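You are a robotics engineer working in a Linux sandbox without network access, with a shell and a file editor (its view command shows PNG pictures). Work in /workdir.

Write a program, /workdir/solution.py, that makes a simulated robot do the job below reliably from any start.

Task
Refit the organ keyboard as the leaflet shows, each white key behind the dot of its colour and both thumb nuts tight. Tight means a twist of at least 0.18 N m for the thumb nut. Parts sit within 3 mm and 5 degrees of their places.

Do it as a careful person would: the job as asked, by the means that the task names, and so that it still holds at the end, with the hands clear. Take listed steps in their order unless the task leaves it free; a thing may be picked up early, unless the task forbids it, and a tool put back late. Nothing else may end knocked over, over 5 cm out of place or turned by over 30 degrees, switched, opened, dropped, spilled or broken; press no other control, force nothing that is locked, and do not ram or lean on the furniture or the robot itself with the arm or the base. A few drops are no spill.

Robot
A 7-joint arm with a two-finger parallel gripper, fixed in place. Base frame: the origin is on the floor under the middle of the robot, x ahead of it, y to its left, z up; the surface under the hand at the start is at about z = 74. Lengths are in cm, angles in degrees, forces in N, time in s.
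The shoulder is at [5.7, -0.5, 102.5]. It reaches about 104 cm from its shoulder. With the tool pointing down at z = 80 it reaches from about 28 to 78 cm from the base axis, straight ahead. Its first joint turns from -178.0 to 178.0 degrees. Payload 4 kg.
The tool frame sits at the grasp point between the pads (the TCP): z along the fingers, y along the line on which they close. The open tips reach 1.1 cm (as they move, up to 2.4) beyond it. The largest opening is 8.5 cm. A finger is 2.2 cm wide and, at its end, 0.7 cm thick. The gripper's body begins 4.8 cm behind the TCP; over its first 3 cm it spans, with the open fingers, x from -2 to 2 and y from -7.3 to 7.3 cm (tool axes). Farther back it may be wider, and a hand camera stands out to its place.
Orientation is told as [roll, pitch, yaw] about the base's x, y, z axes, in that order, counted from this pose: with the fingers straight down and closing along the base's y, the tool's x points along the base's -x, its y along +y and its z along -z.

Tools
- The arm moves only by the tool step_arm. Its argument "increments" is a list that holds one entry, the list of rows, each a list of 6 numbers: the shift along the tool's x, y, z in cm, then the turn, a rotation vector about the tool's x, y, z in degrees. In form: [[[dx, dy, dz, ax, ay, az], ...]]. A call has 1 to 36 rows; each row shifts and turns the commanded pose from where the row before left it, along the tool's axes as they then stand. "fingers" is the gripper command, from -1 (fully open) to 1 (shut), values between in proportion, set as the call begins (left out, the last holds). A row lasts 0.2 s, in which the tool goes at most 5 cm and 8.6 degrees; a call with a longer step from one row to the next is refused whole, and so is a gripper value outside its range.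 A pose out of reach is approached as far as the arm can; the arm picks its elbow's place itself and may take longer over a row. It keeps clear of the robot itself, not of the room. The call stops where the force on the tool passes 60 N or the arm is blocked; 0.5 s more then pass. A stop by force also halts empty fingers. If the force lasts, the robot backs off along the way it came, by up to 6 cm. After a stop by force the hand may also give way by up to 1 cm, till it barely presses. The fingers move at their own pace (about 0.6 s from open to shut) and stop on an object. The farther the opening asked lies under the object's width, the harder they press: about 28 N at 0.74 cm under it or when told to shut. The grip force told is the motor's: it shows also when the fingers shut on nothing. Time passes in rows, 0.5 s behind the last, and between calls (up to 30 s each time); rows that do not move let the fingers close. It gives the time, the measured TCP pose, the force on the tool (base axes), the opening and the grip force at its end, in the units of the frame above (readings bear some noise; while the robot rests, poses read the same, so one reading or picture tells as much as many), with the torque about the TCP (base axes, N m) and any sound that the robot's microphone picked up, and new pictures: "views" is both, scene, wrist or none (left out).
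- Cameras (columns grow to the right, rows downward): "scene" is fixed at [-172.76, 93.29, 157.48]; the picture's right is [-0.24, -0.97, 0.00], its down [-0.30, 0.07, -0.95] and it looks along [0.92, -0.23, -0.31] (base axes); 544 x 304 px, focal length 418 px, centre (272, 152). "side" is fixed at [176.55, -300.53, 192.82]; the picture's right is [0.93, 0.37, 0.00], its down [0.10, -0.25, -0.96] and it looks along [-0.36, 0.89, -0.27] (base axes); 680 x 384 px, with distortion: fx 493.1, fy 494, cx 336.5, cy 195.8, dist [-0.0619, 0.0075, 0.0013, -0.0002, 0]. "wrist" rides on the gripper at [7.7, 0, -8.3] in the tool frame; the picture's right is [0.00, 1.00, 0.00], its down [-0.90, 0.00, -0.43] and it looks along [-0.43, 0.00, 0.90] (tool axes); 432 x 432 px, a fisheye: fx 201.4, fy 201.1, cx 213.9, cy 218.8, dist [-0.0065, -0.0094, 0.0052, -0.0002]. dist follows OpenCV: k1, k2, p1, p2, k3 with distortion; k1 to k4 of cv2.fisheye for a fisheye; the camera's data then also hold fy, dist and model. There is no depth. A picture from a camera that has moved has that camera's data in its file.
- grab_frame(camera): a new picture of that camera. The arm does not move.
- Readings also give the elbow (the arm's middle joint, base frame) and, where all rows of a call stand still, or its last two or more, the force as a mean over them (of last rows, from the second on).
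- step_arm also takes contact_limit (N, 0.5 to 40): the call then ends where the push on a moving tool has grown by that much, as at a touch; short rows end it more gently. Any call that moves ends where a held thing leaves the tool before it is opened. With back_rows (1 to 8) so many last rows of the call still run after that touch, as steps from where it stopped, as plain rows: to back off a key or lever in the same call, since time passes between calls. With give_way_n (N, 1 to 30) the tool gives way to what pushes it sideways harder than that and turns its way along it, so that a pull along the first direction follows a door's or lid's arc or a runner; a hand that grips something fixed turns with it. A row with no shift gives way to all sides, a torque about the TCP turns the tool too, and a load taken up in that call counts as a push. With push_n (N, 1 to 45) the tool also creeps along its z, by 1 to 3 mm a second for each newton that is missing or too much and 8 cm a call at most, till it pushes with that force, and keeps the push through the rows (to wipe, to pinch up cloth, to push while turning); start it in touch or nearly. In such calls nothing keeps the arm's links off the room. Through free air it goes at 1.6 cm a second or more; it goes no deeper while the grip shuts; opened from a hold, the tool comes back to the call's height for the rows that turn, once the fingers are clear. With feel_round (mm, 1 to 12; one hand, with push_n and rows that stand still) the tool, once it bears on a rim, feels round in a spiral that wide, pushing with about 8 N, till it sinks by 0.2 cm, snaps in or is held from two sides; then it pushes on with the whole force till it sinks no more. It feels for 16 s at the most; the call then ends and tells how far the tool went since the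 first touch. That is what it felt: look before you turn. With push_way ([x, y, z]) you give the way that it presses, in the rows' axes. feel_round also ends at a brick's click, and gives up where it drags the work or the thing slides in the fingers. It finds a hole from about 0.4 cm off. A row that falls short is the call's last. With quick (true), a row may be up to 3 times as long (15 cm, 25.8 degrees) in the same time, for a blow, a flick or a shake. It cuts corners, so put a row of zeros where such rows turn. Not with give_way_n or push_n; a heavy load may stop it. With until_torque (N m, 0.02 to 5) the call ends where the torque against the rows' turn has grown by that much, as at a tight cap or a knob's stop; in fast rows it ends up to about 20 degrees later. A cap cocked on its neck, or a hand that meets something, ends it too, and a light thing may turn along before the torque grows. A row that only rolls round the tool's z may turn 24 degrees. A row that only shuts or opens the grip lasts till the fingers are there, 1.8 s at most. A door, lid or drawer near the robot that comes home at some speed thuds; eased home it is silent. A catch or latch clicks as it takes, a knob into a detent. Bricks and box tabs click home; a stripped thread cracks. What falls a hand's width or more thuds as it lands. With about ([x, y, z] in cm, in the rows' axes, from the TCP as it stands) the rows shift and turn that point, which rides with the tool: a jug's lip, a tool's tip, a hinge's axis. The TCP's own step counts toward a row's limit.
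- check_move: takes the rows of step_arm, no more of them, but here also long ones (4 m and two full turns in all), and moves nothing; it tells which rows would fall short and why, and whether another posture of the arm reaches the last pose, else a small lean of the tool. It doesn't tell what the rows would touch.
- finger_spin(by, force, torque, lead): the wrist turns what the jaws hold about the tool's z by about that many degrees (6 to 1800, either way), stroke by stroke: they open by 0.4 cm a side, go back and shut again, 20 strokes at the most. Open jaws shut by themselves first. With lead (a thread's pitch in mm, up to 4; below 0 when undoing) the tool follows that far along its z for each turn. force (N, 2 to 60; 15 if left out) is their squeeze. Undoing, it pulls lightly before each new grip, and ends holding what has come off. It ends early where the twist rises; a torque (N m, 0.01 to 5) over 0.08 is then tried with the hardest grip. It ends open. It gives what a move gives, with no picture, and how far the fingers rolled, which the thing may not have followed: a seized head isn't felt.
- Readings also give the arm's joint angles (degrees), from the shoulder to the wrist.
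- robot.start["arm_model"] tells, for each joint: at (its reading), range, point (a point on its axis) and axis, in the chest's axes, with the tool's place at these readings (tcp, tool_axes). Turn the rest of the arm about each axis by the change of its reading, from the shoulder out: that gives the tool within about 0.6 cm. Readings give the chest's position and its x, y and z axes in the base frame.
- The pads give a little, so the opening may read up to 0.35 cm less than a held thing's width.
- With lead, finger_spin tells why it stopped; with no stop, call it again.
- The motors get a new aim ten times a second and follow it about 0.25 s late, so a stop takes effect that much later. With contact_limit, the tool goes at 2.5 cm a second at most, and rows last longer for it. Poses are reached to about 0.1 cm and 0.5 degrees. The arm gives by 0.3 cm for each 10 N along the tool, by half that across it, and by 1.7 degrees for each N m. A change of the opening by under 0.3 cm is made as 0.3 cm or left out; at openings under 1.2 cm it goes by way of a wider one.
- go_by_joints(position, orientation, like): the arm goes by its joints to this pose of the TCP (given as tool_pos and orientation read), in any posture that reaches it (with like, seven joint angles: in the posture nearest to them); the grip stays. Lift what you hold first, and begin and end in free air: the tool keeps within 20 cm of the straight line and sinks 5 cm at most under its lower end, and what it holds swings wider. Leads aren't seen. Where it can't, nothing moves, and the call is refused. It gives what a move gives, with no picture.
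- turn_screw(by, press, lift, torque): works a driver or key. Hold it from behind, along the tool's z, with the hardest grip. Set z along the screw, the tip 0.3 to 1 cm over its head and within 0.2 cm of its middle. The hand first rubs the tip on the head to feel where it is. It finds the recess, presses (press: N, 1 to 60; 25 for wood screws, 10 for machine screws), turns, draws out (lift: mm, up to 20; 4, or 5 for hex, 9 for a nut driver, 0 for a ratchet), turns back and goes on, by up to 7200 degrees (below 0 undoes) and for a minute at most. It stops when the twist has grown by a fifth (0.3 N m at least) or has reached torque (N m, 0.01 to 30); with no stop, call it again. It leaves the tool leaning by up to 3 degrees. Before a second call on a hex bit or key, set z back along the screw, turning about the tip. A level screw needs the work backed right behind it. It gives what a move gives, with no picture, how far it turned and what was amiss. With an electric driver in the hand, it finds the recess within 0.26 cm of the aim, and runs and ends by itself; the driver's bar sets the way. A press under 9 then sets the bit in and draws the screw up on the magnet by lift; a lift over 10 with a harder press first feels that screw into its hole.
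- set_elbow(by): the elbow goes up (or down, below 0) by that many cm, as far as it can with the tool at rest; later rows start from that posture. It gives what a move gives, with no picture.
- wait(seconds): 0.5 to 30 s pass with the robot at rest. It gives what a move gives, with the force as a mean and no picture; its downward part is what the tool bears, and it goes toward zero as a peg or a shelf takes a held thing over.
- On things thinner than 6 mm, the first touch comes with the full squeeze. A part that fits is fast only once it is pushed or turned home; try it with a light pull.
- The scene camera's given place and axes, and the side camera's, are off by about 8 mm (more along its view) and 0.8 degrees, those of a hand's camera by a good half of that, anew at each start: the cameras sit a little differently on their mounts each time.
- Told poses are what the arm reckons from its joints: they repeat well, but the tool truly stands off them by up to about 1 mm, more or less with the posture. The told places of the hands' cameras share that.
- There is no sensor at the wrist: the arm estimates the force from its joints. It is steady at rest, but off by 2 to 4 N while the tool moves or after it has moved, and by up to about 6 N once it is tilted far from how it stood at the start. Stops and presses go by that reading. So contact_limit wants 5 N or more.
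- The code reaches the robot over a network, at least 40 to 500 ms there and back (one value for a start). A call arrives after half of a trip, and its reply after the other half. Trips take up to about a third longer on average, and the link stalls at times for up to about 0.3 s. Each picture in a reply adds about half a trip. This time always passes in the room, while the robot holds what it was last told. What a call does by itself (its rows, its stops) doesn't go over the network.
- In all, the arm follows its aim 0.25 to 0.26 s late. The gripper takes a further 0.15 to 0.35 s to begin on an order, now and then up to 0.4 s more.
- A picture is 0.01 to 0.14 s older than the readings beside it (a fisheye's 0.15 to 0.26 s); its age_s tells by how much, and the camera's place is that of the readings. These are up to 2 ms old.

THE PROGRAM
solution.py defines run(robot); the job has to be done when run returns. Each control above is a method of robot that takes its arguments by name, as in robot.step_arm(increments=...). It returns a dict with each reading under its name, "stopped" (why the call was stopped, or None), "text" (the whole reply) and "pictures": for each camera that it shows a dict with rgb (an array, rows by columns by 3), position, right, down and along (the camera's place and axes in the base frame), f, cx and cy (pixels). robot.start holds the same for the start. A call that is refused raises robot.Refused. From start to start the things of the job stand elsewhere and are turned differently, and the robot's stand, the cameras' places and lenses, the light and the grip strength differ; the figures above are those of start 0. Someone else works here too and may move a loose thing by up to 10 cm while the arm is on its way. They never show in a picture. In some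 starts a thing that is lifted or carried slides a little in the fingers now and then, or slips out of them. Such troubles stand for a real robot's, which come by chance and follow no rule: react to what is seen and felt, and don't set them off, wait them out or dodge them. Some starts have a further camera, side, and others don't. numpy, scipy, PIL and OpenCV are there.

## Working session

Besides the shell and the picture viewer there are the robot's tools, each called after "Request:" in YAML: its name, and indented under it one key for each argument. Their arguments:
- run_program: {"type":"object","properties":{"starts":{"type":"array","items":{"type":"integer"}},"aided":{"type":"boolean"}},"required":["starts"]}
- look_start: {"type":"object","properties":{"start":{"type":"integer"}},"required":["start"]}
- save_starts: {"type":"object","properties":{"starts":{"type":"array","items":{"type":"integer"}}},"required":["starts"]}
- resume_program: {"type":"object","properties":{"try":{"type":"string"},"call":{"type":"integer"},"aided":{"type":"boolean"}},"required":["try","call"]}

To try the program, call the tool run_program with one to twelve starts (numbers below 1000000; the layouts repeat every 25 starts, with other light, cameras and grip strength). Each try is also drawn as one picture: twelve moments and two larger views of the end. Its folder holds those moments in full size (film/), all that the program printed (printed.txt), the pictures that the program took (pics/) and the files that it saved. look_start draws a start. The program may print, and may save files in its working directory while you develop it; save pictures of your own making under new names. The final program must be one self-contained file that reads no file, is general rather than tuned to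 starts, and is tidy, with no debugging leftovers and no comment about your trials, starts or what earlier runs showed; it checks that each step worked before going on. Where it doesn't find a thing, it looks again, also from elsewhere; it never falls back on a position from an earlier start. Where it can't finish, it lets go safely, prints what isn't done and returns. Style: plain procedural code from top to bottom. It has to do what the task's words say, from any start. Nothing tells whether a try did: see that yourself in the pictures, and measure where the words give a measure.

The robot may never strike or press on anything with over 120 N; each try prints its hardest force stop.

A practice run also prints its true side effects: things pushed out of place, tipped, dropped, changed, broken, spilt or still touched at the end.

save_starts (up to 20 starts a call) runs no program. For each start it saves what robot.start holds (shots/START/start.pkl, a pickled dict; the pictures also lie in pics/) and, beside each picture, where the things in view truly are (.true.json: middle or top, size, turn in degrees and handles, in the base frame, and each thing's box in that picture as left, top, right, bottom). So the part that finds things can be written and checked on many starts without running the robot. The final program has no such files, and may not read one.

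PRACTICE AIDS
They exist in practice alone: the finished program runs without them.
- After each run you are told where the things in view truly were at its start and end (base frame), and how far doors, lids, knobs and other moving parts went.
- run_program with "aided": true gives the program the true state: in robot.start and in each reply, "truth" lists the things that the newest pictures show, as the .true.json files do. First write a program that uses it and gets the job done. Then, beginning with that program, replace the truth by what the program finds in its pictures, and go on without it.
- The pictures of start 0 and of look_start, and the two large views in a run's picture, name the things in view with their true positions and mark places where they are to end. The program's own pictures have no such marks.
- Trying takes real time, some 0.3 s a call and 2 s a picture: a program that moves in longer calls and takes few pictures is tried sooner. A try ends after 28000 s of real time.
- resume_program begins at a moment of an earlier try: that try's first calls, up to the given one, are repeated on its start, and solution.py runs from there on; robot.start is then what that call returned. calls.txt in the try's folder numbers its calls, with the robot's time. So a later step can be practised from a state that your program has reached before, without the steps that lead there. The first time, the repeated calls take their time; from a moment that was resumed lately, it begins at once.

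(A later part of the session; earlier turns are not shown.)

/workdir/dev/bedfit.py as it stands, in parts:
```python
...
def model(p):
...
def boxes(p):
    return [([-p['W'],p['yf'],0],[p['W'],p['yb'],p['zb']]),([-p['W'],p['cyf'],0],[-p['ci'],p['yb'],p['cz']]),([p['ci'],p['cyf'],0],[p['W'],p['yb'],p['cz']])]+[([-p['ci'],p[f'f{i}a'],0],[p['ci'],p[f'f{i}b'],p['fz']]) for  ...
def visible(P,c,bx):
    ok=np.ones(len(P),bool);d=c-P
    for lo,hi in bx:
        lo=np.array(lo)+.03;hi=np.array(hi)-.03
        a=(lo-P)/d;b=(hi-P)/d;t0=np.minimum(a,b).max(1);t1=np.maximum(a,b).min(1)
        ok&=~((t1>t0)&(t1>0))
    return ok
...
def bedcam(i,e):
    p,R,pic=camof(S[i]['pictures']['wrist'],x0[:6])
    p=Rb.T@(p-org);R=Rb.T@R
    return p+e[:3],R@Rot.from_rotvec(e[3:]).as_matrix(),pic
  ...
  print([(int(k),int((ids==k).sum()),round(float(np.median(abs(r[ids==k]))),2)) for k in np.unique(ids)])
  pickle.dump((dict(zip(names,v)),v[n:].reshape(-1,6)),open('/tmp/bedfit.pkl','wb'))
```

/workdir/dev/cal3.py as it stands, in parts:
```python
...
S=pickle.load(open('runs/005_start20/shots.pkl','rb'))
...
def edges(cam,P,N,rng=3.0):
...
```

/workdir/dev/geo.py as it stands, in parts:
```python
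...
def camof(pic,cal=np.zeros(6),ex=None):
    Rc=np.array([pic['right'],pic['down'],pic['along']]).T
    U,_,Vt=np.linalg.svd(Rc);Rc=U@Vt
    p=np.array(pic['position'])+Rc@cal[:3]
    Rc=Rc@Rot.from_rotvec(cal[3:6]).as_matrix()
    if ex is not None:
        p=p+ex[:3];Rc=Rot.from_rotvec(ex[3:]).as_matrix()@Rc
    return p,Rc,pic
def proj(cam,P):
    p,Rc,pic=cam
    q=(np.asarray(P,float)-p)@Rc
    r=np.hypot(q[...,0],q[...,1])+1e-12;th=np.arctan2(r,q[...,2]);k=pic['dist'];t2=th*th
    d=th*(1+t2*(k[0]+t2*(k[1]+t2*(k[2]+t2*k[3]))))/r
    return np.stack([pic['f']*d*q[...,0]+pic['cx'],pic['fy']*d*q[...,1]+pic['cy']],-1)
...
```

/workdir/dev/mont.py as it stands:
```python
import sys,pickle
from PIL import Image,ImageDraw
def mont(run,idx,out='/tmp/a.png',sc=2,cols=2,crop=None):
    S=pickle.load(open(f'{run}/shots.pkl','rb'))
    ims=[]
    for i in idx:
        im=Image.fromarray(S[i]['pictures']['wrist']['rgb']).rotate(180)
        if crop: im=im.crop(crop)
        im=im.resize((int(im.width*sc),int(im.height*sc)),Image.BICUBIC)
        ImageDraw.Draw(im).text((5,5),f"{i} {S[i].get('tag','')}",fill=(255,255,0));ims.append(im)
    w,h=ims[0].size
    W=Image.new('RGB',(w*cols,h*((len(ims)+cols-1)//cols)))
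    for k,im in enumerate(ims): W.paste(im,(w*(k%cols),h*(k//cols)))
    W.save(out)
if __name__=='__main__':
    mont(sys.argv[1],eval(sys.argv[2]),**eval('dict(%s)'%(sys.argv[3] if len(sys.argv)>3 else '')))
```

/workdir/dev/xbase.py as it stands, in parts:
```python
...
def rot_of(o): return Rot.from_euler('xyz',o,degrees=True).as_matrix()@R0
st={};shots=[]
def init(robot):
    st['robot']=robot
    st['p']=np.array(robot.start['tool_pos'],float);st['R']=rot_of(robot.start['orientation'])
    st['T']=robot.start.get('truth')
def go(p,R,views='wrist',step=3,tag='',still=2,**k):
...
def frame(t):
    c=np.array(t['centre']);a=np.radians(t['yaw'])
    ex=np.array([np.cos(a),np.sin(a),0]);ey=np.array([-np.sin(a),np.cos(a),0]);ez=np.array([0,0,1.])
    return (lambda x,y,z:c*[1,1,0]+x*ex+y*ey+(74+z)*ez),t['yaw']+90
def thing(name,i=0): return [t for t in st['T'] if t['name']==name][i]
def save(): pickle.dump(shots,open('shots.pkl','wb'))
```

Request:
run_program:
  starts: [20]
  aided: true

```text
start 20: the program ran to its end; ended at 181 s after 80 calls; force stops 0; side effects: none; picture: runs/006_start20/film.png
truly, at the start (base frame, cm): key bed middle [50.5, 5.3, 77.0], turned -100.0 degrees; red dot key middle [40.2, -25.8, 75.2], turned -95.0 degrees; orange dot key middle [41.9, 23.8, 75.2], turned -85.0 degrees; yellow dot key middle [37.7, -12.4, 75.2], turned -91.0 degrees; green dot key middle [41.2, 39.0, 75.2], turned -86.0 degrees; teal dot key middle [40.7, 29.3, 75.2], turned -89.0 degrees; blue dot key middle [44.1, -30.6, 75.2], turned -88.0 degrees; purple dot key middle [40.0, 34.3, 75.2], turned -89.0 degrees; pink dot key middle [37.2, -17.3, 75.2], turned -91.0 degrees; black key middle [54.8, 31.5, 75.2], turned 4.0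 degrees; black key middle [69.0, 28.8, 75.2], turned 5.0 degrees; black key middle [51.6, -39.1, 75.2], turned -62.0 degrees; black key middle [54.3, 45.3, 75.2], turned -91.0 degrees; black key middle [55.1, -17.1, 75.2], turned -175.0 degrees; key rail middle [30.8, 5.6, 74.5], turned -81.0 degrees; thumb nut middle [50.6, -18.4, 74.7], turned 64.0 degrees
truly, at the end (base frame, cm): key bed middle [50.5, 5.3, 77.0], turned -100.0 degrees; red dot key middle [40.2, -25.8, 75.2], turned -95.0 degrees; orange dot key middle [42.1, 23.8, 75.2], turned -92.0 degrees; yellow dot key middle [37.7, -12.4, 75.2], turned -91.0 degrees; green dot key middle [41.2, 39.0, 75.2], turned -86.0 degrees; teal dot key middle [40.7, 29.3, 75.2], turned -89.0 degrees; blue dot key middle [44.1, -30.6, 75.2], turned -88.0 degrees; purple dot key middle [40.0, 34.3, 75.2], turned -89.0 degrees; pink dot key middle [37.2, -17.3, 75.2], turned -91.0 degrees; black key middle [54.8, 31.5, 75.2], turned 4.0 degrees; black key middle [69.0, 28.8, 75.2], turned 5.0 degrees; black key middle [51.6, -39.1, 75.2], turned -62.0 degrees; black key middle [54.3, 45.3, 75.2], turned -91.0 degrees; black key middle [54.2, -17.2, 74.6], turned 3.0 degrees; key rail middle [30.8, 10.2, 74.5], turned -81.0 degrees; thumb nut middle [50.6, -18.4, 74.7], turned 64.0 degrees
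5, 67.7, 69.2] None []
30  cmd [ 54.93 -15.11  83.  ] got [55.0, -15.05, 82.74] [-42.1, 0.0, -85.2] F [-2.3, 0.7, -2.2] w 1.12 43.2 [-14.4, 75.4, -15.9, 29.9, 24.2, 117.1, 102.1] None []
30 tilt cmd [ 56.45 -14.97  78.59] got [56.61, -15.01, 79.75] [-41.4, -0.5, -85.0] F [-1.5, 0.2, -1.0] w 1.12 44.1 [-9.3, 80.0, 7.3, 22.5, 5.6, 117.1, 108.7] None []
31 rel cmd [ 56.61 -15.01  79.75] got [56.51, -14.96, 79.7] [-41.9, -0.4, -85.0] F [-0.9, -0.2, -1.5] w 2.99 0.0 [-8.2, 80.6, 14.1, 21.6, 0.0, 118.0, 110.5] None []
32 after cmd [ 54.93 -15.11  86.  ] got [53.88, -15.08, 85.71] [8.4, -0.5, -84.8] F [-0.1, -1.9, 0.2] w 8.53 0.0 [-16.7, 33.0, 4.1, 100.0, -8.5, 39.6, 121.4] None []
33  cmd [ 54.93 -15.11  86.  ] got [54.97, -15.04, 85.95] [0.1, 0.3, 5.0] F [-1.2, -0.1, 1.7] w 8.53 0.1 [-41.4, 46.0, -42.8, 87.0, 34.0, 60.9, 175.2] None []
33 side cmd [ 55.92 -15.02  80.  ] got [55.94, -15.0, 79.96] [0.3, -29.7, 4.7] F [0.6, -2.0, -0.5] w 8.53 0.1 [-38.3, 39.7, -17.9, 118.2, 61.3, -4.5, 149.4] None []
34  cmd [ 54.93 -15.11  86.  ] got [54.98, -15.13, 85.94] [0.4, 0.4, 5.2] F [1.1, 1.5, -0.5] w 8.53 0.0 [-46.2, 50.6, -53.8, 86.5, 42.9, 65.7, 169.2] None []
34  cmd [30.8  5.6 86. ] got [30.86, 5.6, 86.05] [-0.1, 0.2, -81.2] F [0.1, -0.6, -0.4] w 2.95 0.1 [-20.9, 16.4, -39.6, 134.7, 18.3, 34.0, 66.0] None []
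34 pre cmd [30.8  5.6 76.8] got [31.0, 5.7, 77.3] [0.6, 0.2, -81.2] F [0.3, -0.8, 13.6] w 3.02 1.7 [1.2, 30.2, -14.7, 141.5, 40.5, 11.1, 45.0] None []
35 grip cmd [30.8  5.6 76.8] got [30.83, 5.71, 77.36] [0.2, 0.0, -81.1] F [0.4, -1.9, 17.3] w 0.0 33.8 [0.9, 30.1, -15.4, 141.3, 40.0, 12.1, 45.1] None []
36 lift cmd [30.8  5.6 82. ] got [30.78, 5.63, 81.93] [0.0, -0.1, -81.1] F [0.8, -2.3, -0.1] w 0.0 33.0 [-12.3, 23.0, -31.4, 138.4, 29.5, 24.5, 54.7] stopped in row 3: the held thing left the tool; the commanded pose is now the measured one []
37  cmd [30.8  5.6 83. ] got [30.78, 5.66, 83.03] [-49.8, 0.0, -81.2] F [-0.5, 0.6, -0.3] w 0.0 33.0 [-8.4, 55.2, -31.4, 96.9, 14.7, 84.5, 67.6] None []
37 tilt cmd [32.31  5.84 78.59] got [32.29, 5.88, 78.58] [-49.8, 0.0, -81.1] F [-2.0, 0.5, -0.4] w 0.0 32.9 [-7.0, 61.2, -29.6, 93.3, 16.7, 82.2, 67.8] None []
38 rel cmd [32.31  5.84 78.59] got [32.29, 5.88, 78.59] [-49.8, 0.0, -81.1] F [-2.1, 0.4, -0.5] w 2.99 0.1 [-7.0, 61.2, -29.6, 93.3, 16.7, 82.2, 67.8] None []
39 after cmd [30.8  5.6 86. ] got [30.83, 5.62, 86.03] [-0.1, 0.1, -80.7] F [-0.7, 0.4, -0.5] w 8.53 0.1 [-21.5, 16.6, -40.5, 134.9, 19.1, 33.9, 65.4] None []
```

```bash
cd /workdir; grep -v "^[a-z_ ]*:\|^elbow" runs/006_start20/printed.txt | sed 's/\] \[[-0-9., ]*\] \(None\|stop\)/ \1/' | cut -c1-230 | sed -n '14,48p'; grep "^clock.*tool" runs/006_start20/printed.txt | cut -c1-150;  python3 dev/mont.py runs/006_start20 "[20,21,24,28,33,39]" "cols=3,sc=1.4,crop=(0,60,432,432)"
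```

```text
13  cmd [ 35. -38.  88.] got [34.86, -38.04, 87.91] [0.1, 0.1, 0.0] F [0.1, -0.2, -0.8] w 8.53 0.0 [-90.9, 75.9, -100.0, 92.9, 75.2, 99.1, 175.6] None []
13 w0 cmd [ 35.  -38.   77.5] got [34.88, -38.0, 77.46] [-0.3, 0.0, 0.0] F [0.3, -0.2, -0.8] w 0.0 35.2 [-91.5, 85.0, -92.6, 98.4, 85.0, 91.9, 172.9] None []
14  cmd [ 35. -38.  74.] got [34.9, -38.05, 76.4] [-0.3, 0.0, 0.0] F [0.9, -1.5, -1.4] w 0.0 35.5 [-91.5, 85.7, -91.5, 98.5, 85.8, 90.9, 172.8] None []
14 w1.3 cmd [ 35.  -38.   77.5] got [34.98, -37.97, 77.51] [0.5, -0.1, 0.0] F [2.6, -0.5, -0.1] w 1.3 0.0 [-91.5, 84.8, -92.3, 97.7, 84.1, 91.4, 173.6] None []
15  cmd [ 35. -38.  74.] got [34.98, -37.99, 76.45] [0.4, -0.1, 0.0] F [0.6, -0.9, 0.0] w 1.3 0.1 [-91.5, 85.5, -91.2, 97.9, 84.9, 90.4, 173.5] None []
15 w2 cmd [ 35.  -38.   77.5] got [35.03, -37.95, 77.5] [-0.2, 0.0, 0.0] F [-1.2, -0.9, -0.4] w 2.02 0.0 [-91.3, 84.2, -91.6, 98.1, 84.2, 90.8, 173.0] None []
16  cmd [ 35. -38.  74.] got [35.06, -37.94, 76.43] [-0.2, 0.0, 0.0] F [-0.1, -1.8, 0.7] w 2.02 0.1 [-91.3, 84.9, -90.5, 98.4, 85.1, 89.8, 172.9] None []
16 w3 cmd [ 35.  -38.   77.5] got [34.95, -38.02, 77.54] [0.1, 0.2, 0.0] F [0.6, -1.7, 0.6] w 2.99 0.1 [-91.3, 83.8, -91.1, 97.7, 83.6, 90.5, 173.5] None []
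17  cmd [ 35. -38.  74.] got [34.98, -38.0, 76.38] [0.1, 0.2, 0.0] F [1.1, -1.2, 1.0] w 2.99 0.0 [-91.3, 84.5, -90.0, 98.0, 84.5, 89.4, 173.3] None []
17 w4 cmd [ 35.  -38.   77.5] got [35.01, -38.02, 77.45] [0.1, 0.2, 0.0] F [0.1, 0.4, -0.9] w 4.0 0.0 [-91.3, 83.4, -90.6, 97.7, 83.3, 89.9, 173.6] None []
18  cmd [ 35. -38.  74.] got [34.96, -38.0, 76.25] [0.1, 0.2, 0.0] F [0.0, -0.6, 1.2] w 4.0 0.0 [-91.3, 84.2, -89.4, 98.0, 84.3, 88.8, 173.4] None []
18 w8.5 cmd [ 35.  -38.   77.5] got [35.07, -38.01, 77.56] [-0.1, -0.3, 0.0] F [0.2, -0.2, -0.7] w 8.5 0.1 [-91.6, 82.9, -90.3, 98.2, 83.1, 89.0, 173.4] None []
19  cmd [ 35. -38.  74.] got [35.02, -38.09, 75.12] [-0.1, -0.3, 0.0] F [2.7, -1.7, 0.6] w 8.5 0.1 [-91.6, 85.2, -88.5, 98.5, 85.6, 87.6, 173.2] None []
19  cmd [ 35. -38.  88.] got [35.02, -37.95, 88.01] [-0.1, -0.2, 0.0] F [-0.8, -0.7, -0.1] w 8.5 0.1 [-90.9, 75.6, -100.0, 93.2, 75.1, 98.6, 175.4] None []
19  cmd [41.9 23.8 86. ] got [42.02, 23.83, 85.83] [-0.1, 0.0, 4.7] F [-0.1, -0.1, -0.5] w 2.99 0.1 [-9.3, 62.8, -84.3, 103.5, 64.5, 79.1, 94.4] None []
19 pre cmd [41.9 23.8 76.8] got [41.99, 23.82, 76.72] [-0.1, 0.0, 4.8] F [0.5, -1.8, -0.1] w 2.99 0.1 [-7.2, 70.6, -76.1, 107.6, 74.9, 71.6, 89.3] None []
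20 grip cmd [41.9 23.8 76.8] got [42.0, 23.82, 76.74] [-0.1, -0.1, 4.8] F [0.4, -1.9, 0.0] w 1.3 43.6 [-7.2, 70.6, -76.1, 107.6, 74.9, 71.7, 89.3] None []
21 lift cmd [41.9 23.8 82. ] got [42.0, 23.81, 81.91] [-0.1, -0.1, 4.8] F [0.6, -1.1, -0.3] w 1.3 44.1 [-8.4, 66.1, -80.8, 105.7, 68.8, 75.6, 92.1] None []
22  cmd [41.9 23.8 83. ] got [42.02, 23.86, 82.89] [49.9, -0.1, 4.9] F [0.7, -1.6, 0.6] w 1.3 44.0 [-43.5, 95.5, -93.5, 118.2, 72.6, 49.5, 117.4] None []
22 tilt cmd [42.03 22.27 78.59] got [42.15, 22.39, 78.48] [49.8, -0.1, 4.9] F [0.9, -0.2, 1.7] w 1.3 44.0 [-46.2, 99.9, -88.9, 117.5, 75.2, 48.9, 122.4] None []
23 rel cmd [42.03 22.27 78.59] got [42.16, 22.38, 78.49] [49.8, -0.1, 4.9] F [0.9, -0.3, 2.0] w 2.95 0.0 [-46.2, 99.9, -88.9, 117.5, 75.2, 48.9, 122.4] None []
24 after cmd [41.9 23.8 86. ] got [42.03, 23.87, 85.92] [0.1, 0.0, 4.8] F [-0.8, -1.4, -1.1] w 8.53 0.0 [-9.4, 62.5, -84.1, 103.4, 64.1, 78.6, 94.8] None []
25  cmd [41.9 23.8 86. ] got [42.05, 23.88, 85.9] [0.1, -0.3, -85.0] F [-0.4, 0.2, -0.9] w 8.53 0.1 [-6.2, 50.6, -68.5, 103.4, 52.6, 65.3, 14.1] None []
25 side cmd [41.99 22.8  80.  ] got [42.12, 22.87, 79.94] [-0.1, -29.8, -85.3] F [-1.1, -2.2, 0.0] w 8.53 0.0 [20.5, 59.8, -49.4, 90.2, 56.2, 85.3, 6.1] None []
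26  cmd [41.9 23.8 86. ] got [42.09, 23.86, 85.9] [-0.1, -0.3, -84.9] F [-0.3, 0.5, -1.1] w 8.53 0.0 [-5.9, 49.9, -67.4, 103.2, 51.5, 64.6, 15.2] None []
26  cmd [41.9 23.8 86. ] got [42.09, 23.84, 85.86] [-0.1, -0.1, 95.0] F [0.3, -0.4, 0.1] w 8.53 0.2 [18.2, 31.9, -21.8, 104.5, 15.7, 46.4, -132.9] None []
26 side cmd [41.81 24.8  80.  ] got [42.0, 24.82, 79.89] [-0.1, -29.8, 94.9] F [1.0, -0.4, 0.5] w 8.53 0.1 [-15.5, 47.9, -43.8, 117.4, 5.4, 17.9, -105.8] None []
27  cmd [41.9 23.8 86. ] got [42.05, 23.89, 85.92] [-0.2, 0.1, 94.8] F [-0.8, -1.2, 0.1] w 8.53 0.0 [19.3, 31.7, -20.4, 104.5, 14.9, 46.3, -132.5] None []
27  cmd [ 54.93 -15.11  86.  ] got [55.0, -15.05, 85.88] [0.0, 0.0, -85.3] F [-1.2, -1.8, 0.4] w 3.02 0.1 [-50.1, 56.4, -65.6, 87.0, 53.1, 71.7, 71.5] None []
27 pre cmd [ 54.93 -15.11  76.8 ] got [54.93, -15.06, 76.65] [0.0, 0.0, -85.3] F [0.2, 0.6, -0.5] w 3.02 0.1 [-48.3, 63.6, -59.4, 91.1, 60.5, 62.4, 66.7] None []
28 grip cmd [ 54.93 -15.11  76.8 ] got [54.94, -15.07, 76.67] [0.0, -0.1, -85.3] F [0.2, 0.6, -0.5] w 1.12 44.4 [-48.3, 63.6, -59.4, 91.1, 60.5, 62.4, 66.7] None []
29 lift cmd [ 54.93 -15.11  82.  ] got [55.02, -15.06, 81.88] [0.0, -0.1, -85.3] F [0.7, -0.8, -0.8] w 1.12 43.3 [-49.5, 59.6, -63.3, 89.1, 56.5, 67.7, 69.2] None []
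30  cmd [ 54.93 -15.11  83.  ] got [55.0, -15.05, 82.74] [-42.1, 0.0, -85.2] F [-2.3, 0.7, -2.2] w 1.12 43.2 [-14.4, 75.4, -15.9, 29.9, 24.2, 117.1, 102.1] None []
30 tilt cmd [ 56.45 -14.97  78.59] got [56.61, -15.01, 79.75] [-41.4, -0.5, -85.0] F [-1.5, 0.2, -1.0] w 1.12 44.1 [-9.3, 80.0, 7.3, 22.5, 5.6, 117.1, 108.7] None []
31 rel cmd [ 56.61 -15.01  79.75] got [56.51, -14.96, 79.7] [-41.9, -0.4, -85.0] F [-0.9, -0.2, -1.5] w 2.99 0.0 [-8.2, 80.6, 14.1, 21.6, 0.0, 118.0, 110.5] None []
clock: 41.2 tool_pos: [34.9, -38.04, 76.4] orientation: [-0.3, 0.0, 0.0] ft_force: [1.0, -1.4, -1.5] mean force: [0.96, -1.47, -1.41] wrist_torque: [0
clock: 49.8 tool_pos: [34.98, -37.99, 76.45] orientation: [0.4, -0.1, 0.0] ft_force: [0.6, -0.9, 0.0] mean force: [0.55, -0.83, -0.05] wrist_torque: [
clock: 58.3 tool_pos: [35.06, -37.94, 76.43] orientation: [-0.2, 0.0, 0.0] ft_force: [-0.1, -1.8, 0.7] mean force: [-0.08, -1.82, 0.77] wrist_torque: 
clock: 67.0 tool_pos: [34.98, -38.0, 76.38] orientation: [0.1, 0.2, 0.0] ft_force: [1.2, -1.2, 0.9] mean force: [1.13, -1.22, 0.95] wrist_torque: [0.3
clock: 75.7 tool_pos: [34.96, -38.0, 76.25] orientation: [0.1, 0.2, 0.0] ft_force: [-0.1, -0.6, 1.1] mean force: [-0.04, -0.63, 1.13] wrist_torque: [0
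clock: 87.0 tool_pos: [35.02, -38.09, 75.12] orientation: [-0.1, -0.3, 0.0] ft_force: [2.5, -1.7, 0.5] mean force: [2.62, -1.68, 0.56] wrist_torque: [
```

View /tmp/a.png

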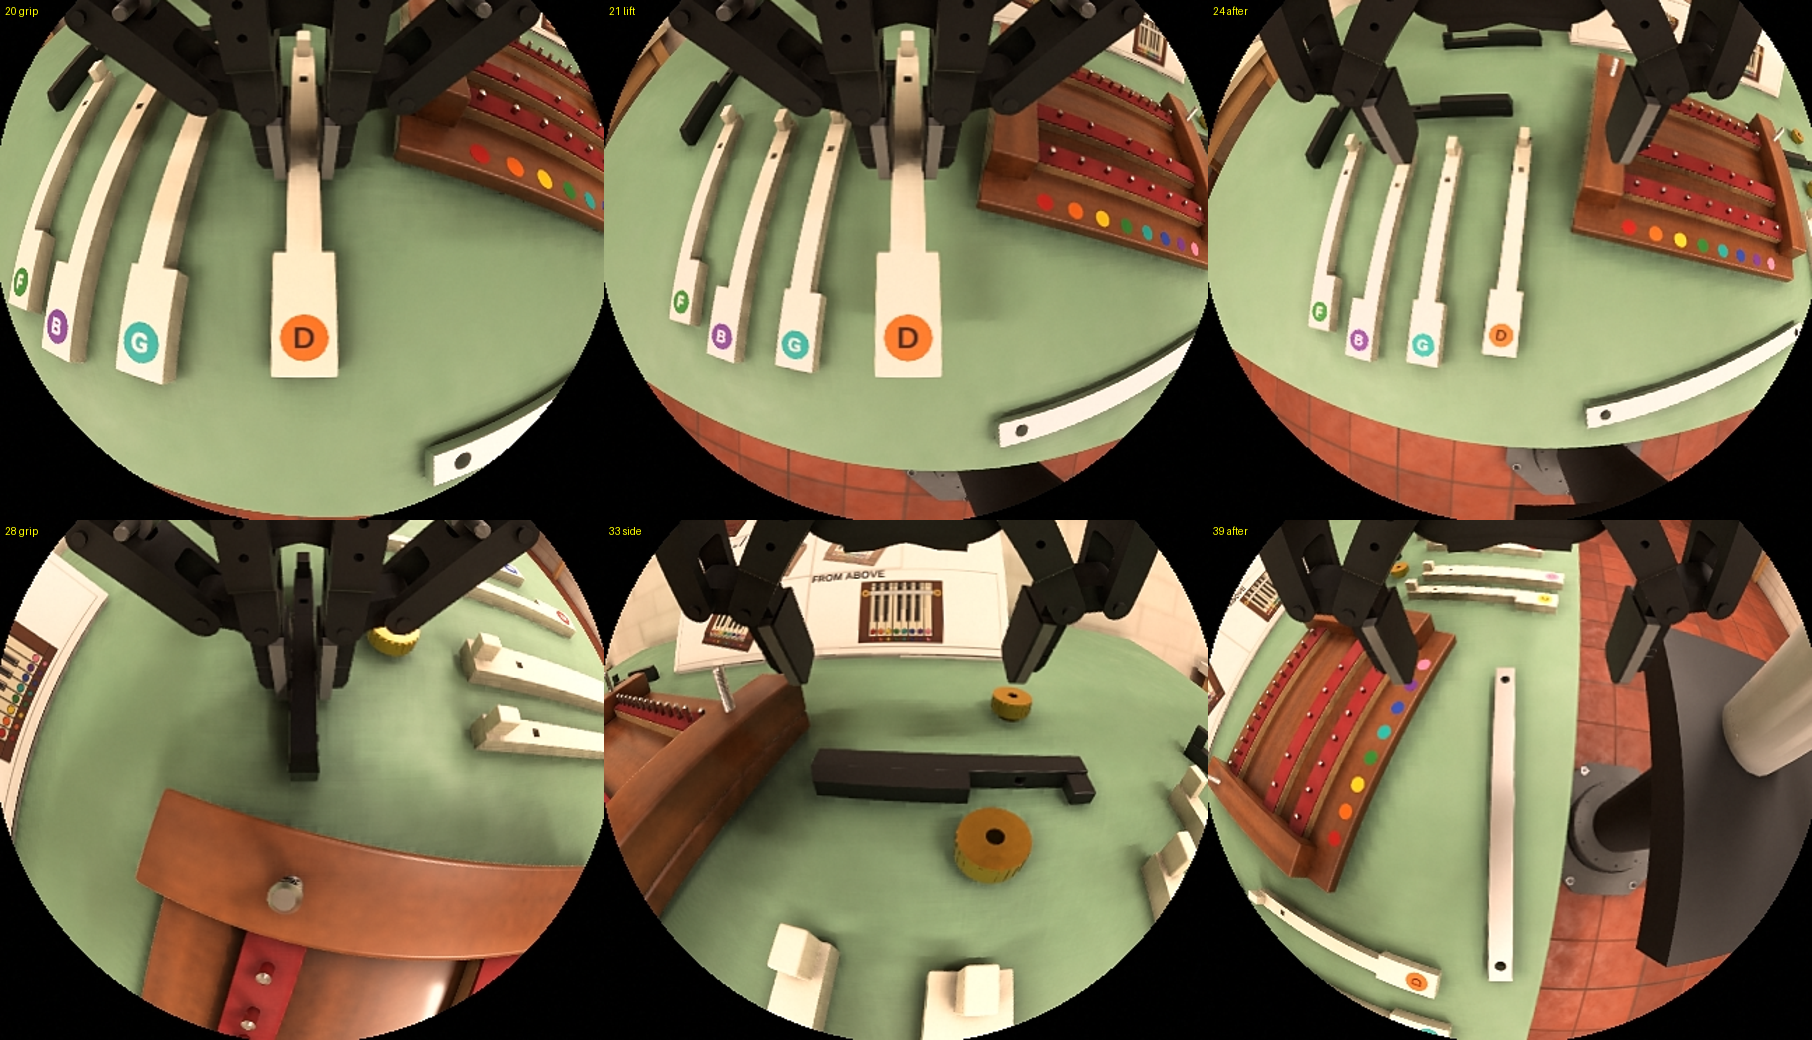

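```bash
cd /workdir
cat > dev/hy.py <<'E'
import sys;sys.path.insert(0,'dev')
import bedfit
from bedfit import *
p,E=pickle.load(open('/tmp/bedfit.pkl','rb'))
S2=pickle.load(open('runs/006_start20/shots.pkl','rb'))
P,T,ID=model(p)
for i in range(13):
    bedfit.S[0]=S2[i];e=np.zeros(6)
    for rng in(4,3,2,1.5):
        cam=bedcam(0,e);N=np.cross(T,cam[0]-P);N/=np.linalg.norm(N,axis=1)[:,None]
        uv,m,g=edges(cam,P,(N,T),rng)
        ok=(np.hypot(uv[:,0]-214,uv[:,1]-219)<210)&((uv[:,1]<250)|((abs(uv[:,0]-216)<62)&(uv[:,1]<330)))&(g>14)&visible(P,cam[0],boxes(p))
        e=least_squares(lambda e:np.r_[((proj(bedcam(0,e),P[ok])-uv[ok])*m[ok]).sum(1),e[3:]/.001],e,loss='soft_l1',f_scale=.25).x
    print(i,S2[i]['tag'],S2[i]['pictures']['wrist']['position'],S2[i]['pictures']['wrist']['along'],S2[i].get('tool_pos'),e[:3],np.degrees(e[3:]))
E
python3 dev/hy.py
cat > dev/x3.py <<'E'
def cmd(w): return 1-2*w/8.5
def run(robot):
    init(robot)
    for name,i,yo,dst in [('yellow dot key',0,0,[58,-30]),('black key',0,-2,[45,-45])]:
        t=dict(thing(name,i))
        K,ky=frame(t)
        R=rot_of([0,0,ky])
        go(K(0,yo,14),R,fingers=cmd(3.4),views='none')
        go(K(0.3*(name[0]=='y'),yo,2.8),R,tag='pre',contact_limit=10)
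        go(st['p'],R,fingers=1,still=5,tag='grip')
        go(K(0,yo,14),R,tag='lift')
        R=rot_of([0,0,-30])
        go(dst+[88],R,views='none')
        R2=R@Rot.from_euler('x',-78,degrees=True).as_matrix()
        go(dst+[84],R2,views='none')
        go(dst+[79],R2,contact_limit=8,tag='tilt')
        go(st['p'],R2,fingers=cmd(4),still=5,tag='rel')
        go(st['p']+[0,0,10]-4*R2[:,2],R2,views='none')
        go(dst+[88],R,fingers=-1,tag='after')
        for dy in(-90,90):
            go(dst+[88],rot_of([0,0,-30+dy]),views='none')
            for sy in (-5,5):
                Rk=rot_of([0,0,-30+dy])
                go(np.array(dst+[79.5])+Rk[:,1]*sy-Rk[:,0]*1.5,rot_of([0,-30,-30+dy]),tag='side',contact_limit=10)
            go(dst+[88],rot_of([0,0,-30+dy]),views='none')
        go(dst+[90],R,views='none')
    save()
E
cat dev/xbase.py dev/x3.py > solution.py
```

```text
0 over [42.92  6.51 96.18] [ 0.425 -0.075 -0.902] [50.44, 5.22, 87.95] [ 0.01   0.032 -0.028] [0.002 0.01  0.009]
1 hyst [53.5  -2.49 91.21] [ 0.424 -0.075 -0.903] [60.99, -3.78, 82.98] [0.036 0.168 0.019] [ 0.011  0.012 -0.001]
2 again [53.58 -2.44 91.21] [ 0.425 -0.075 -0.902] None [0.061 0.16  0.033] [ 0.002  0.004 -0.004]
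3 again [53.57 -2.43 91.21] [ 0.425 -0.075 -0.902] None [ 0.028  0.122 -0.011] [ 0.006  0.001 -0.003]
4 hyst [42.93  6.58 94.23] [ 0.428 -0.077 -0.9  ] [50.48, 5.28, 86.03] [ 0.057  0.261 -0.152] [ 0.004  0.014 -0.006]
5 again [42.97  6.57 94.18] [ 0.426 -0.075 -0.902] None [0.013 0.016 0.018] [-0.019  0.011 -0.031]
6 again [42.99  6.56 94.22] [ 0.426 -0.075 -0.902] None [-0.002 -0.001 -0.037] [-0.001  0.016 -0.035]
7 hyst [36.25 14.88 91.15] [ 0.427 -0.077 -0.901] [43.79, 13.58, 82.92] [0.115 0.213 0.026] [ 0.206 -0.004 -0.105]
8 again [36.29 14.81 91.19] [ 0.426 -0.075 -0.902] None [-0.051 -0.057 -0.098] [ 0.007 -0.005 -0.033]
9 again [36.29 14.8  91.19] [ 0.426 -0.075 -0.902] None [-0.061 -0.033 -0.1  ] [ 0.008 -0.003 -0.022]
10 hyst [42.97  6.48 94.25] [ 0.423 -0.073 -0.903] [50.46, 5.24, 85.98] [-0.081 -0.005 -0.069] [-0.005 -0.005  0.008]
11 again [42.93  6.5  94.25] [ 0.425 -0.075 -0.902] None [-0.038  0.01  -0.035] [-0.008  0.008 -0.004]
12 again [42.92  6.51 94.25] [ 0.426 -0.075 -0.902] None [-0.039  0.006 -0.032] [-0.004  0.005 -0.003]
```

Request:
run_program:
  starts: [20]
  aided: true

```text
start 20: the program ran to its end; ended at 114 s after 38 calls; force stops 0; side effects: none; picture: runs/007_start20/film.png
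truly, at the start (base frame, cm): key bed middle [50.5, 5.3, 77.0], turned -100.0 degrees; red dot key middle [40.2, -25.8, 75.2], turned -95.0 degrees; orange dot key middle [41.9, 23.8, 75.2], turned -85.0 degrees; yellow dot key middle [37.7, -12.4, 75.2], turned -91.0 degrees; green dot key middle [41.2, 39.0, 75.2], turned -86.0 degrees; teal dot key middle [40.7, 29.3, 75.2], turned -89.0 degrees; blue dot key middle [44.1, -30.6, 75.2], turned -88.0 degrees; purple dot key middle [40.0, 34.3, 75.2], turned -89.0 degrees; pink dot key middle [37.2, -17.3, 75.2], turned -91.0 degrees; black key middle [54.8, 31.5, 75.2], turned 4.0 degrees; black key middle [69.0, 28.8, 75.2], turned 5.0 degrees; black key middle [51.6, -39.1, 75.2], turned -62.0 degrees; black key middle [54.3, 45.3, 75.2], turned -91.0 degrees; black key middle [55.1, -17.1, 75.2], turned -175.0 degrees; key rail middle [30.8, 5.6, 74.5], turned -81.0 degrees; thumb nut middle [50.6, -18.4, 74.7], turned 64.0 degrees
truly, at the end (base frame, cm): key bed middle [50.5, 5.3, 77.0], turned -100.0 degrees; red dot key middle [40.2, -25.8, 75.2], turned -95.0 degrees; orange dot key middle [41.9, 23.8, 75.2], turned -85.0 degrees; yellow dot key middle [59.1, -28.9, 75.1], turned 60.0 degrees; green dot key middle [41.2, 39.0, 75.2], turned -86.0 degrees; teal dot key middle [40.7, 29.3, 75.2], turned -89.0 degrees; blue dot key middle [44.1, -30.6, 75.2], turned -88.0 degrees; purple dot key middle [40.0, 34.3, 75.2], turned -89.0 degrees; pink dot key middle [37.2, -17.3, 75.2], turned -91.0 degrees; black key middle [54.8, 31.5, 75.2], turned 4.0 degrees; black key middle [69.0, 28.8, 75.2], turned 5.0 degrees; black key middle [51.3, -40.0, 75.2], turned -62.0 degrees; black key middle [54.3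, 45.3, 75.2], turned -91.0 degrees; black key middle [55.1, -17.0, 75.2], turned -175.0 degrees; key rail middle [30.8, 5.6, 74.5], turned -81.0 degrees; thumb nut middle [50.6, -18.4, 74.7], turned 64.0 degrees
1, 67.0] F [0.0, 0.2, 1.0] w 0.0 32.9 [-8.7, 88.5, -117.5, 81.2, 93.3, 117.5, 175.0] None []
13  cmd [ 45. -45.  88.] got [45.19, -45.06, 87.81] [0.1, 0.1, -29.9] F [2.5, 0.6, 0.4] w 0.0 33.0 [-75.6, 78.3, -97.7, 64.3, 82.4, 102.0, 159.8] None []
13  cmd [ 45. -45.  84.] got [45.23, -44.83, 85.97] [35.3, -0.1, -30.2] F [1.3, -2.1, 1.6] w 0.0 33.1 [-74.2, 97.3, -137.7, 44.3, 93.3, 117.3, 175.0] None []
13 tilt cmd [ 45. -45.  79.] got [45.15, -44.81, 85.79] [36.4, -0.1, -30.3] F [1.5, -2.4, 1.1] w 0.0 33.2 [-74.4, 97.7, -138.0, 43.9, 92.8, 117.2, 175.3] None []
14 rel cmd [ 45.15 -44.81  85.79] got [45.16, -44.69, 85.81] [37.4, -0.2, -30.2] F [0.0, -1.8, 1.2] w 4.0 0.1 [-74.5, 97.9, -138.3, 43.5, 92.2, 117.3, 175.6] None []
15  cmd [ 43.19 -48.2   96.62] got [47.17, -41.19, 96.62] [37.6, 0.0, -30.3] F [1.4, -2.6, 1.5] w 4.0 0.1 [-75.9, 84.1, -120.5, 43.0, 68.1, 112.5, 168.1] None []
15 after cmd [ 45. -45.  88.] got [45.03, -45.01, 88.03] [0.2, 0.1, -30.3] F [0.8, -0.2, 0.0] w 8.53 0.0 [-75.9, 77.9, -97.4, 64.6, 81.9, 101.8, 159.4] None []
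16  cmd [ 45. -45.  88.] got [45.05, -44.99, 87.99] [-0.2, 0.0, -120.2] F [0.2, -0.9, -0.4] w 8.53 0.1 [-76.1, 74.7, -91.3, 64.5, 76.6, 97.8, 70.4] None []
16 side cmd [ 39.92 -43.8   79.5 ] got [39.99, -43.78, 79.52] [-0.2, -30.0, -120.2] F [-0.7, -1.1, -2.1] w 8.53 0.1 [-70.7, 75.2, -74.5, 89.9, 95.3, 97.1, 43.1] None []
17 side cmd [ 48.58 -48.8   79.5 ] got [48.63, -48.81, 79.47] [-0.2, -30.0, -120.2] F [-0.5, -1.4, -1.4] w 8.53 0.0 [-60.3, 78.5, -72.2, 64.7, 97.1, 95.6, 57.7] None []
18  cmd [ 45. -45.  88.] got [45.01, -44.98, 88.03] [0.0, 0.1, -120.0] F [-0.3, -0.1, 0.7] w 8.53 0.0 [-76.4, 74.3, -90.6, 64.8, 75.9, 97.1, 70.6] None []
18  cmd [ 45. -45.  88.] got [45.05, -44.95, 88.04] [0.3, -0.2, -13.6] F [-0.4, -0.9, 0.2] w 8.53 0.1 [-75.1, 81.5, -104.5, 64.8, 88.1, 106.5, 175.3] None []
18 side cmd [ 50.08 -46.2   79.5 ] got [45.3, -50.25, 79.5] [0.3, -29.8, -13.8] F [0.6, -3.3, 0.2] w 8.53 0.0 [-97.2, 90.7, -95.7, 87.8, 93.0, 65.9, 175.4] None []
19 side cmd [ 41.42 -41.2   79.5 ] got [45.3, -50.24, 79.48] [0.3, -29.8, -13.8] F [0.6, -3.3, 0.2] w 8.53 0.0 [-97.2, 90.8, -95.8, 87.8, 93.0, 66.0, 175.4] None []
20  cmd [ 45. -45.  88.] got [45.3, -50.24, 79.49] [0.3, -29.8, -13.8] F [0.6, -3.3, 0.2] w 8.53 0.1 [-97.2, 90.7, -95.8, 87.8, 93.0, 66.0, 175.4] None []
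20  cmd [ 45. -45.  90.] got [44.98, -44.89, 89.99] [0.1, -0.3, -29.9] F [0.2, 0.4, 0.6] w 8.53 0.1 [-76.2, 72.4, -90.7, 63.8, 74.4, 98.0, 161.3] None []
```

```bash
cd /workdir
grep -n "side cmd\|tilt" runs/007_start20/printed.txt | cut -c1-120 | head -6; python3 dev/mont.py runs/007_start20 "[6,7,8,9]" "cols=2,sc=2,crop=(0,130,432,380)"
```

```text
7:3 tilt cmd [ 58. -30.  79.] got [57.99, -30.07, 79.88] [76.9, -0.2, -30.4] F [2.1, -3.2, 2.5] w 1.3 43.7 [-57.7, 120.6
12:6 side cmd [ 52.92 -28.8   79.5 ] got [52.99, -28.78, 79.54] [0.3, -29.7, -120.2] F [1.1, -0.9, -2.1] w 8.5 0.1 [-45.
13:7 side cmd [ 61.58 -33.8   79.5 ] got [61.62, -33.83, 79.5] [0.0, -30.1, -120.1] F [-2.5, -0.8, -0.9] w 8.5 0.1 [-36.
16:8 side cmd [ 63.08 -31.2   79.5 ] got [59.93, -34.88, 79.49] [0.0, -30.1, 4.7] F [1.1, -2.0, -1.0] w 8.5 0.1 [-76.7, 
17:9 side cmd [ 54.42 -26.2   79.5 ] got [59.83, -34.79, 79.51] [0.0, -30.1, 5.2] F [0.2, -3.0, 0.0] w 8.5 0.1 [-77.8, 9
26:13 tilt cmd [ 45. -45.  79.] got [45.15, -44.81, 85.79] [36.4, -0.1, -30.3] F [1.5, -2.4, 1.1] w 0.0 33.2 [-74.4, 97.
```

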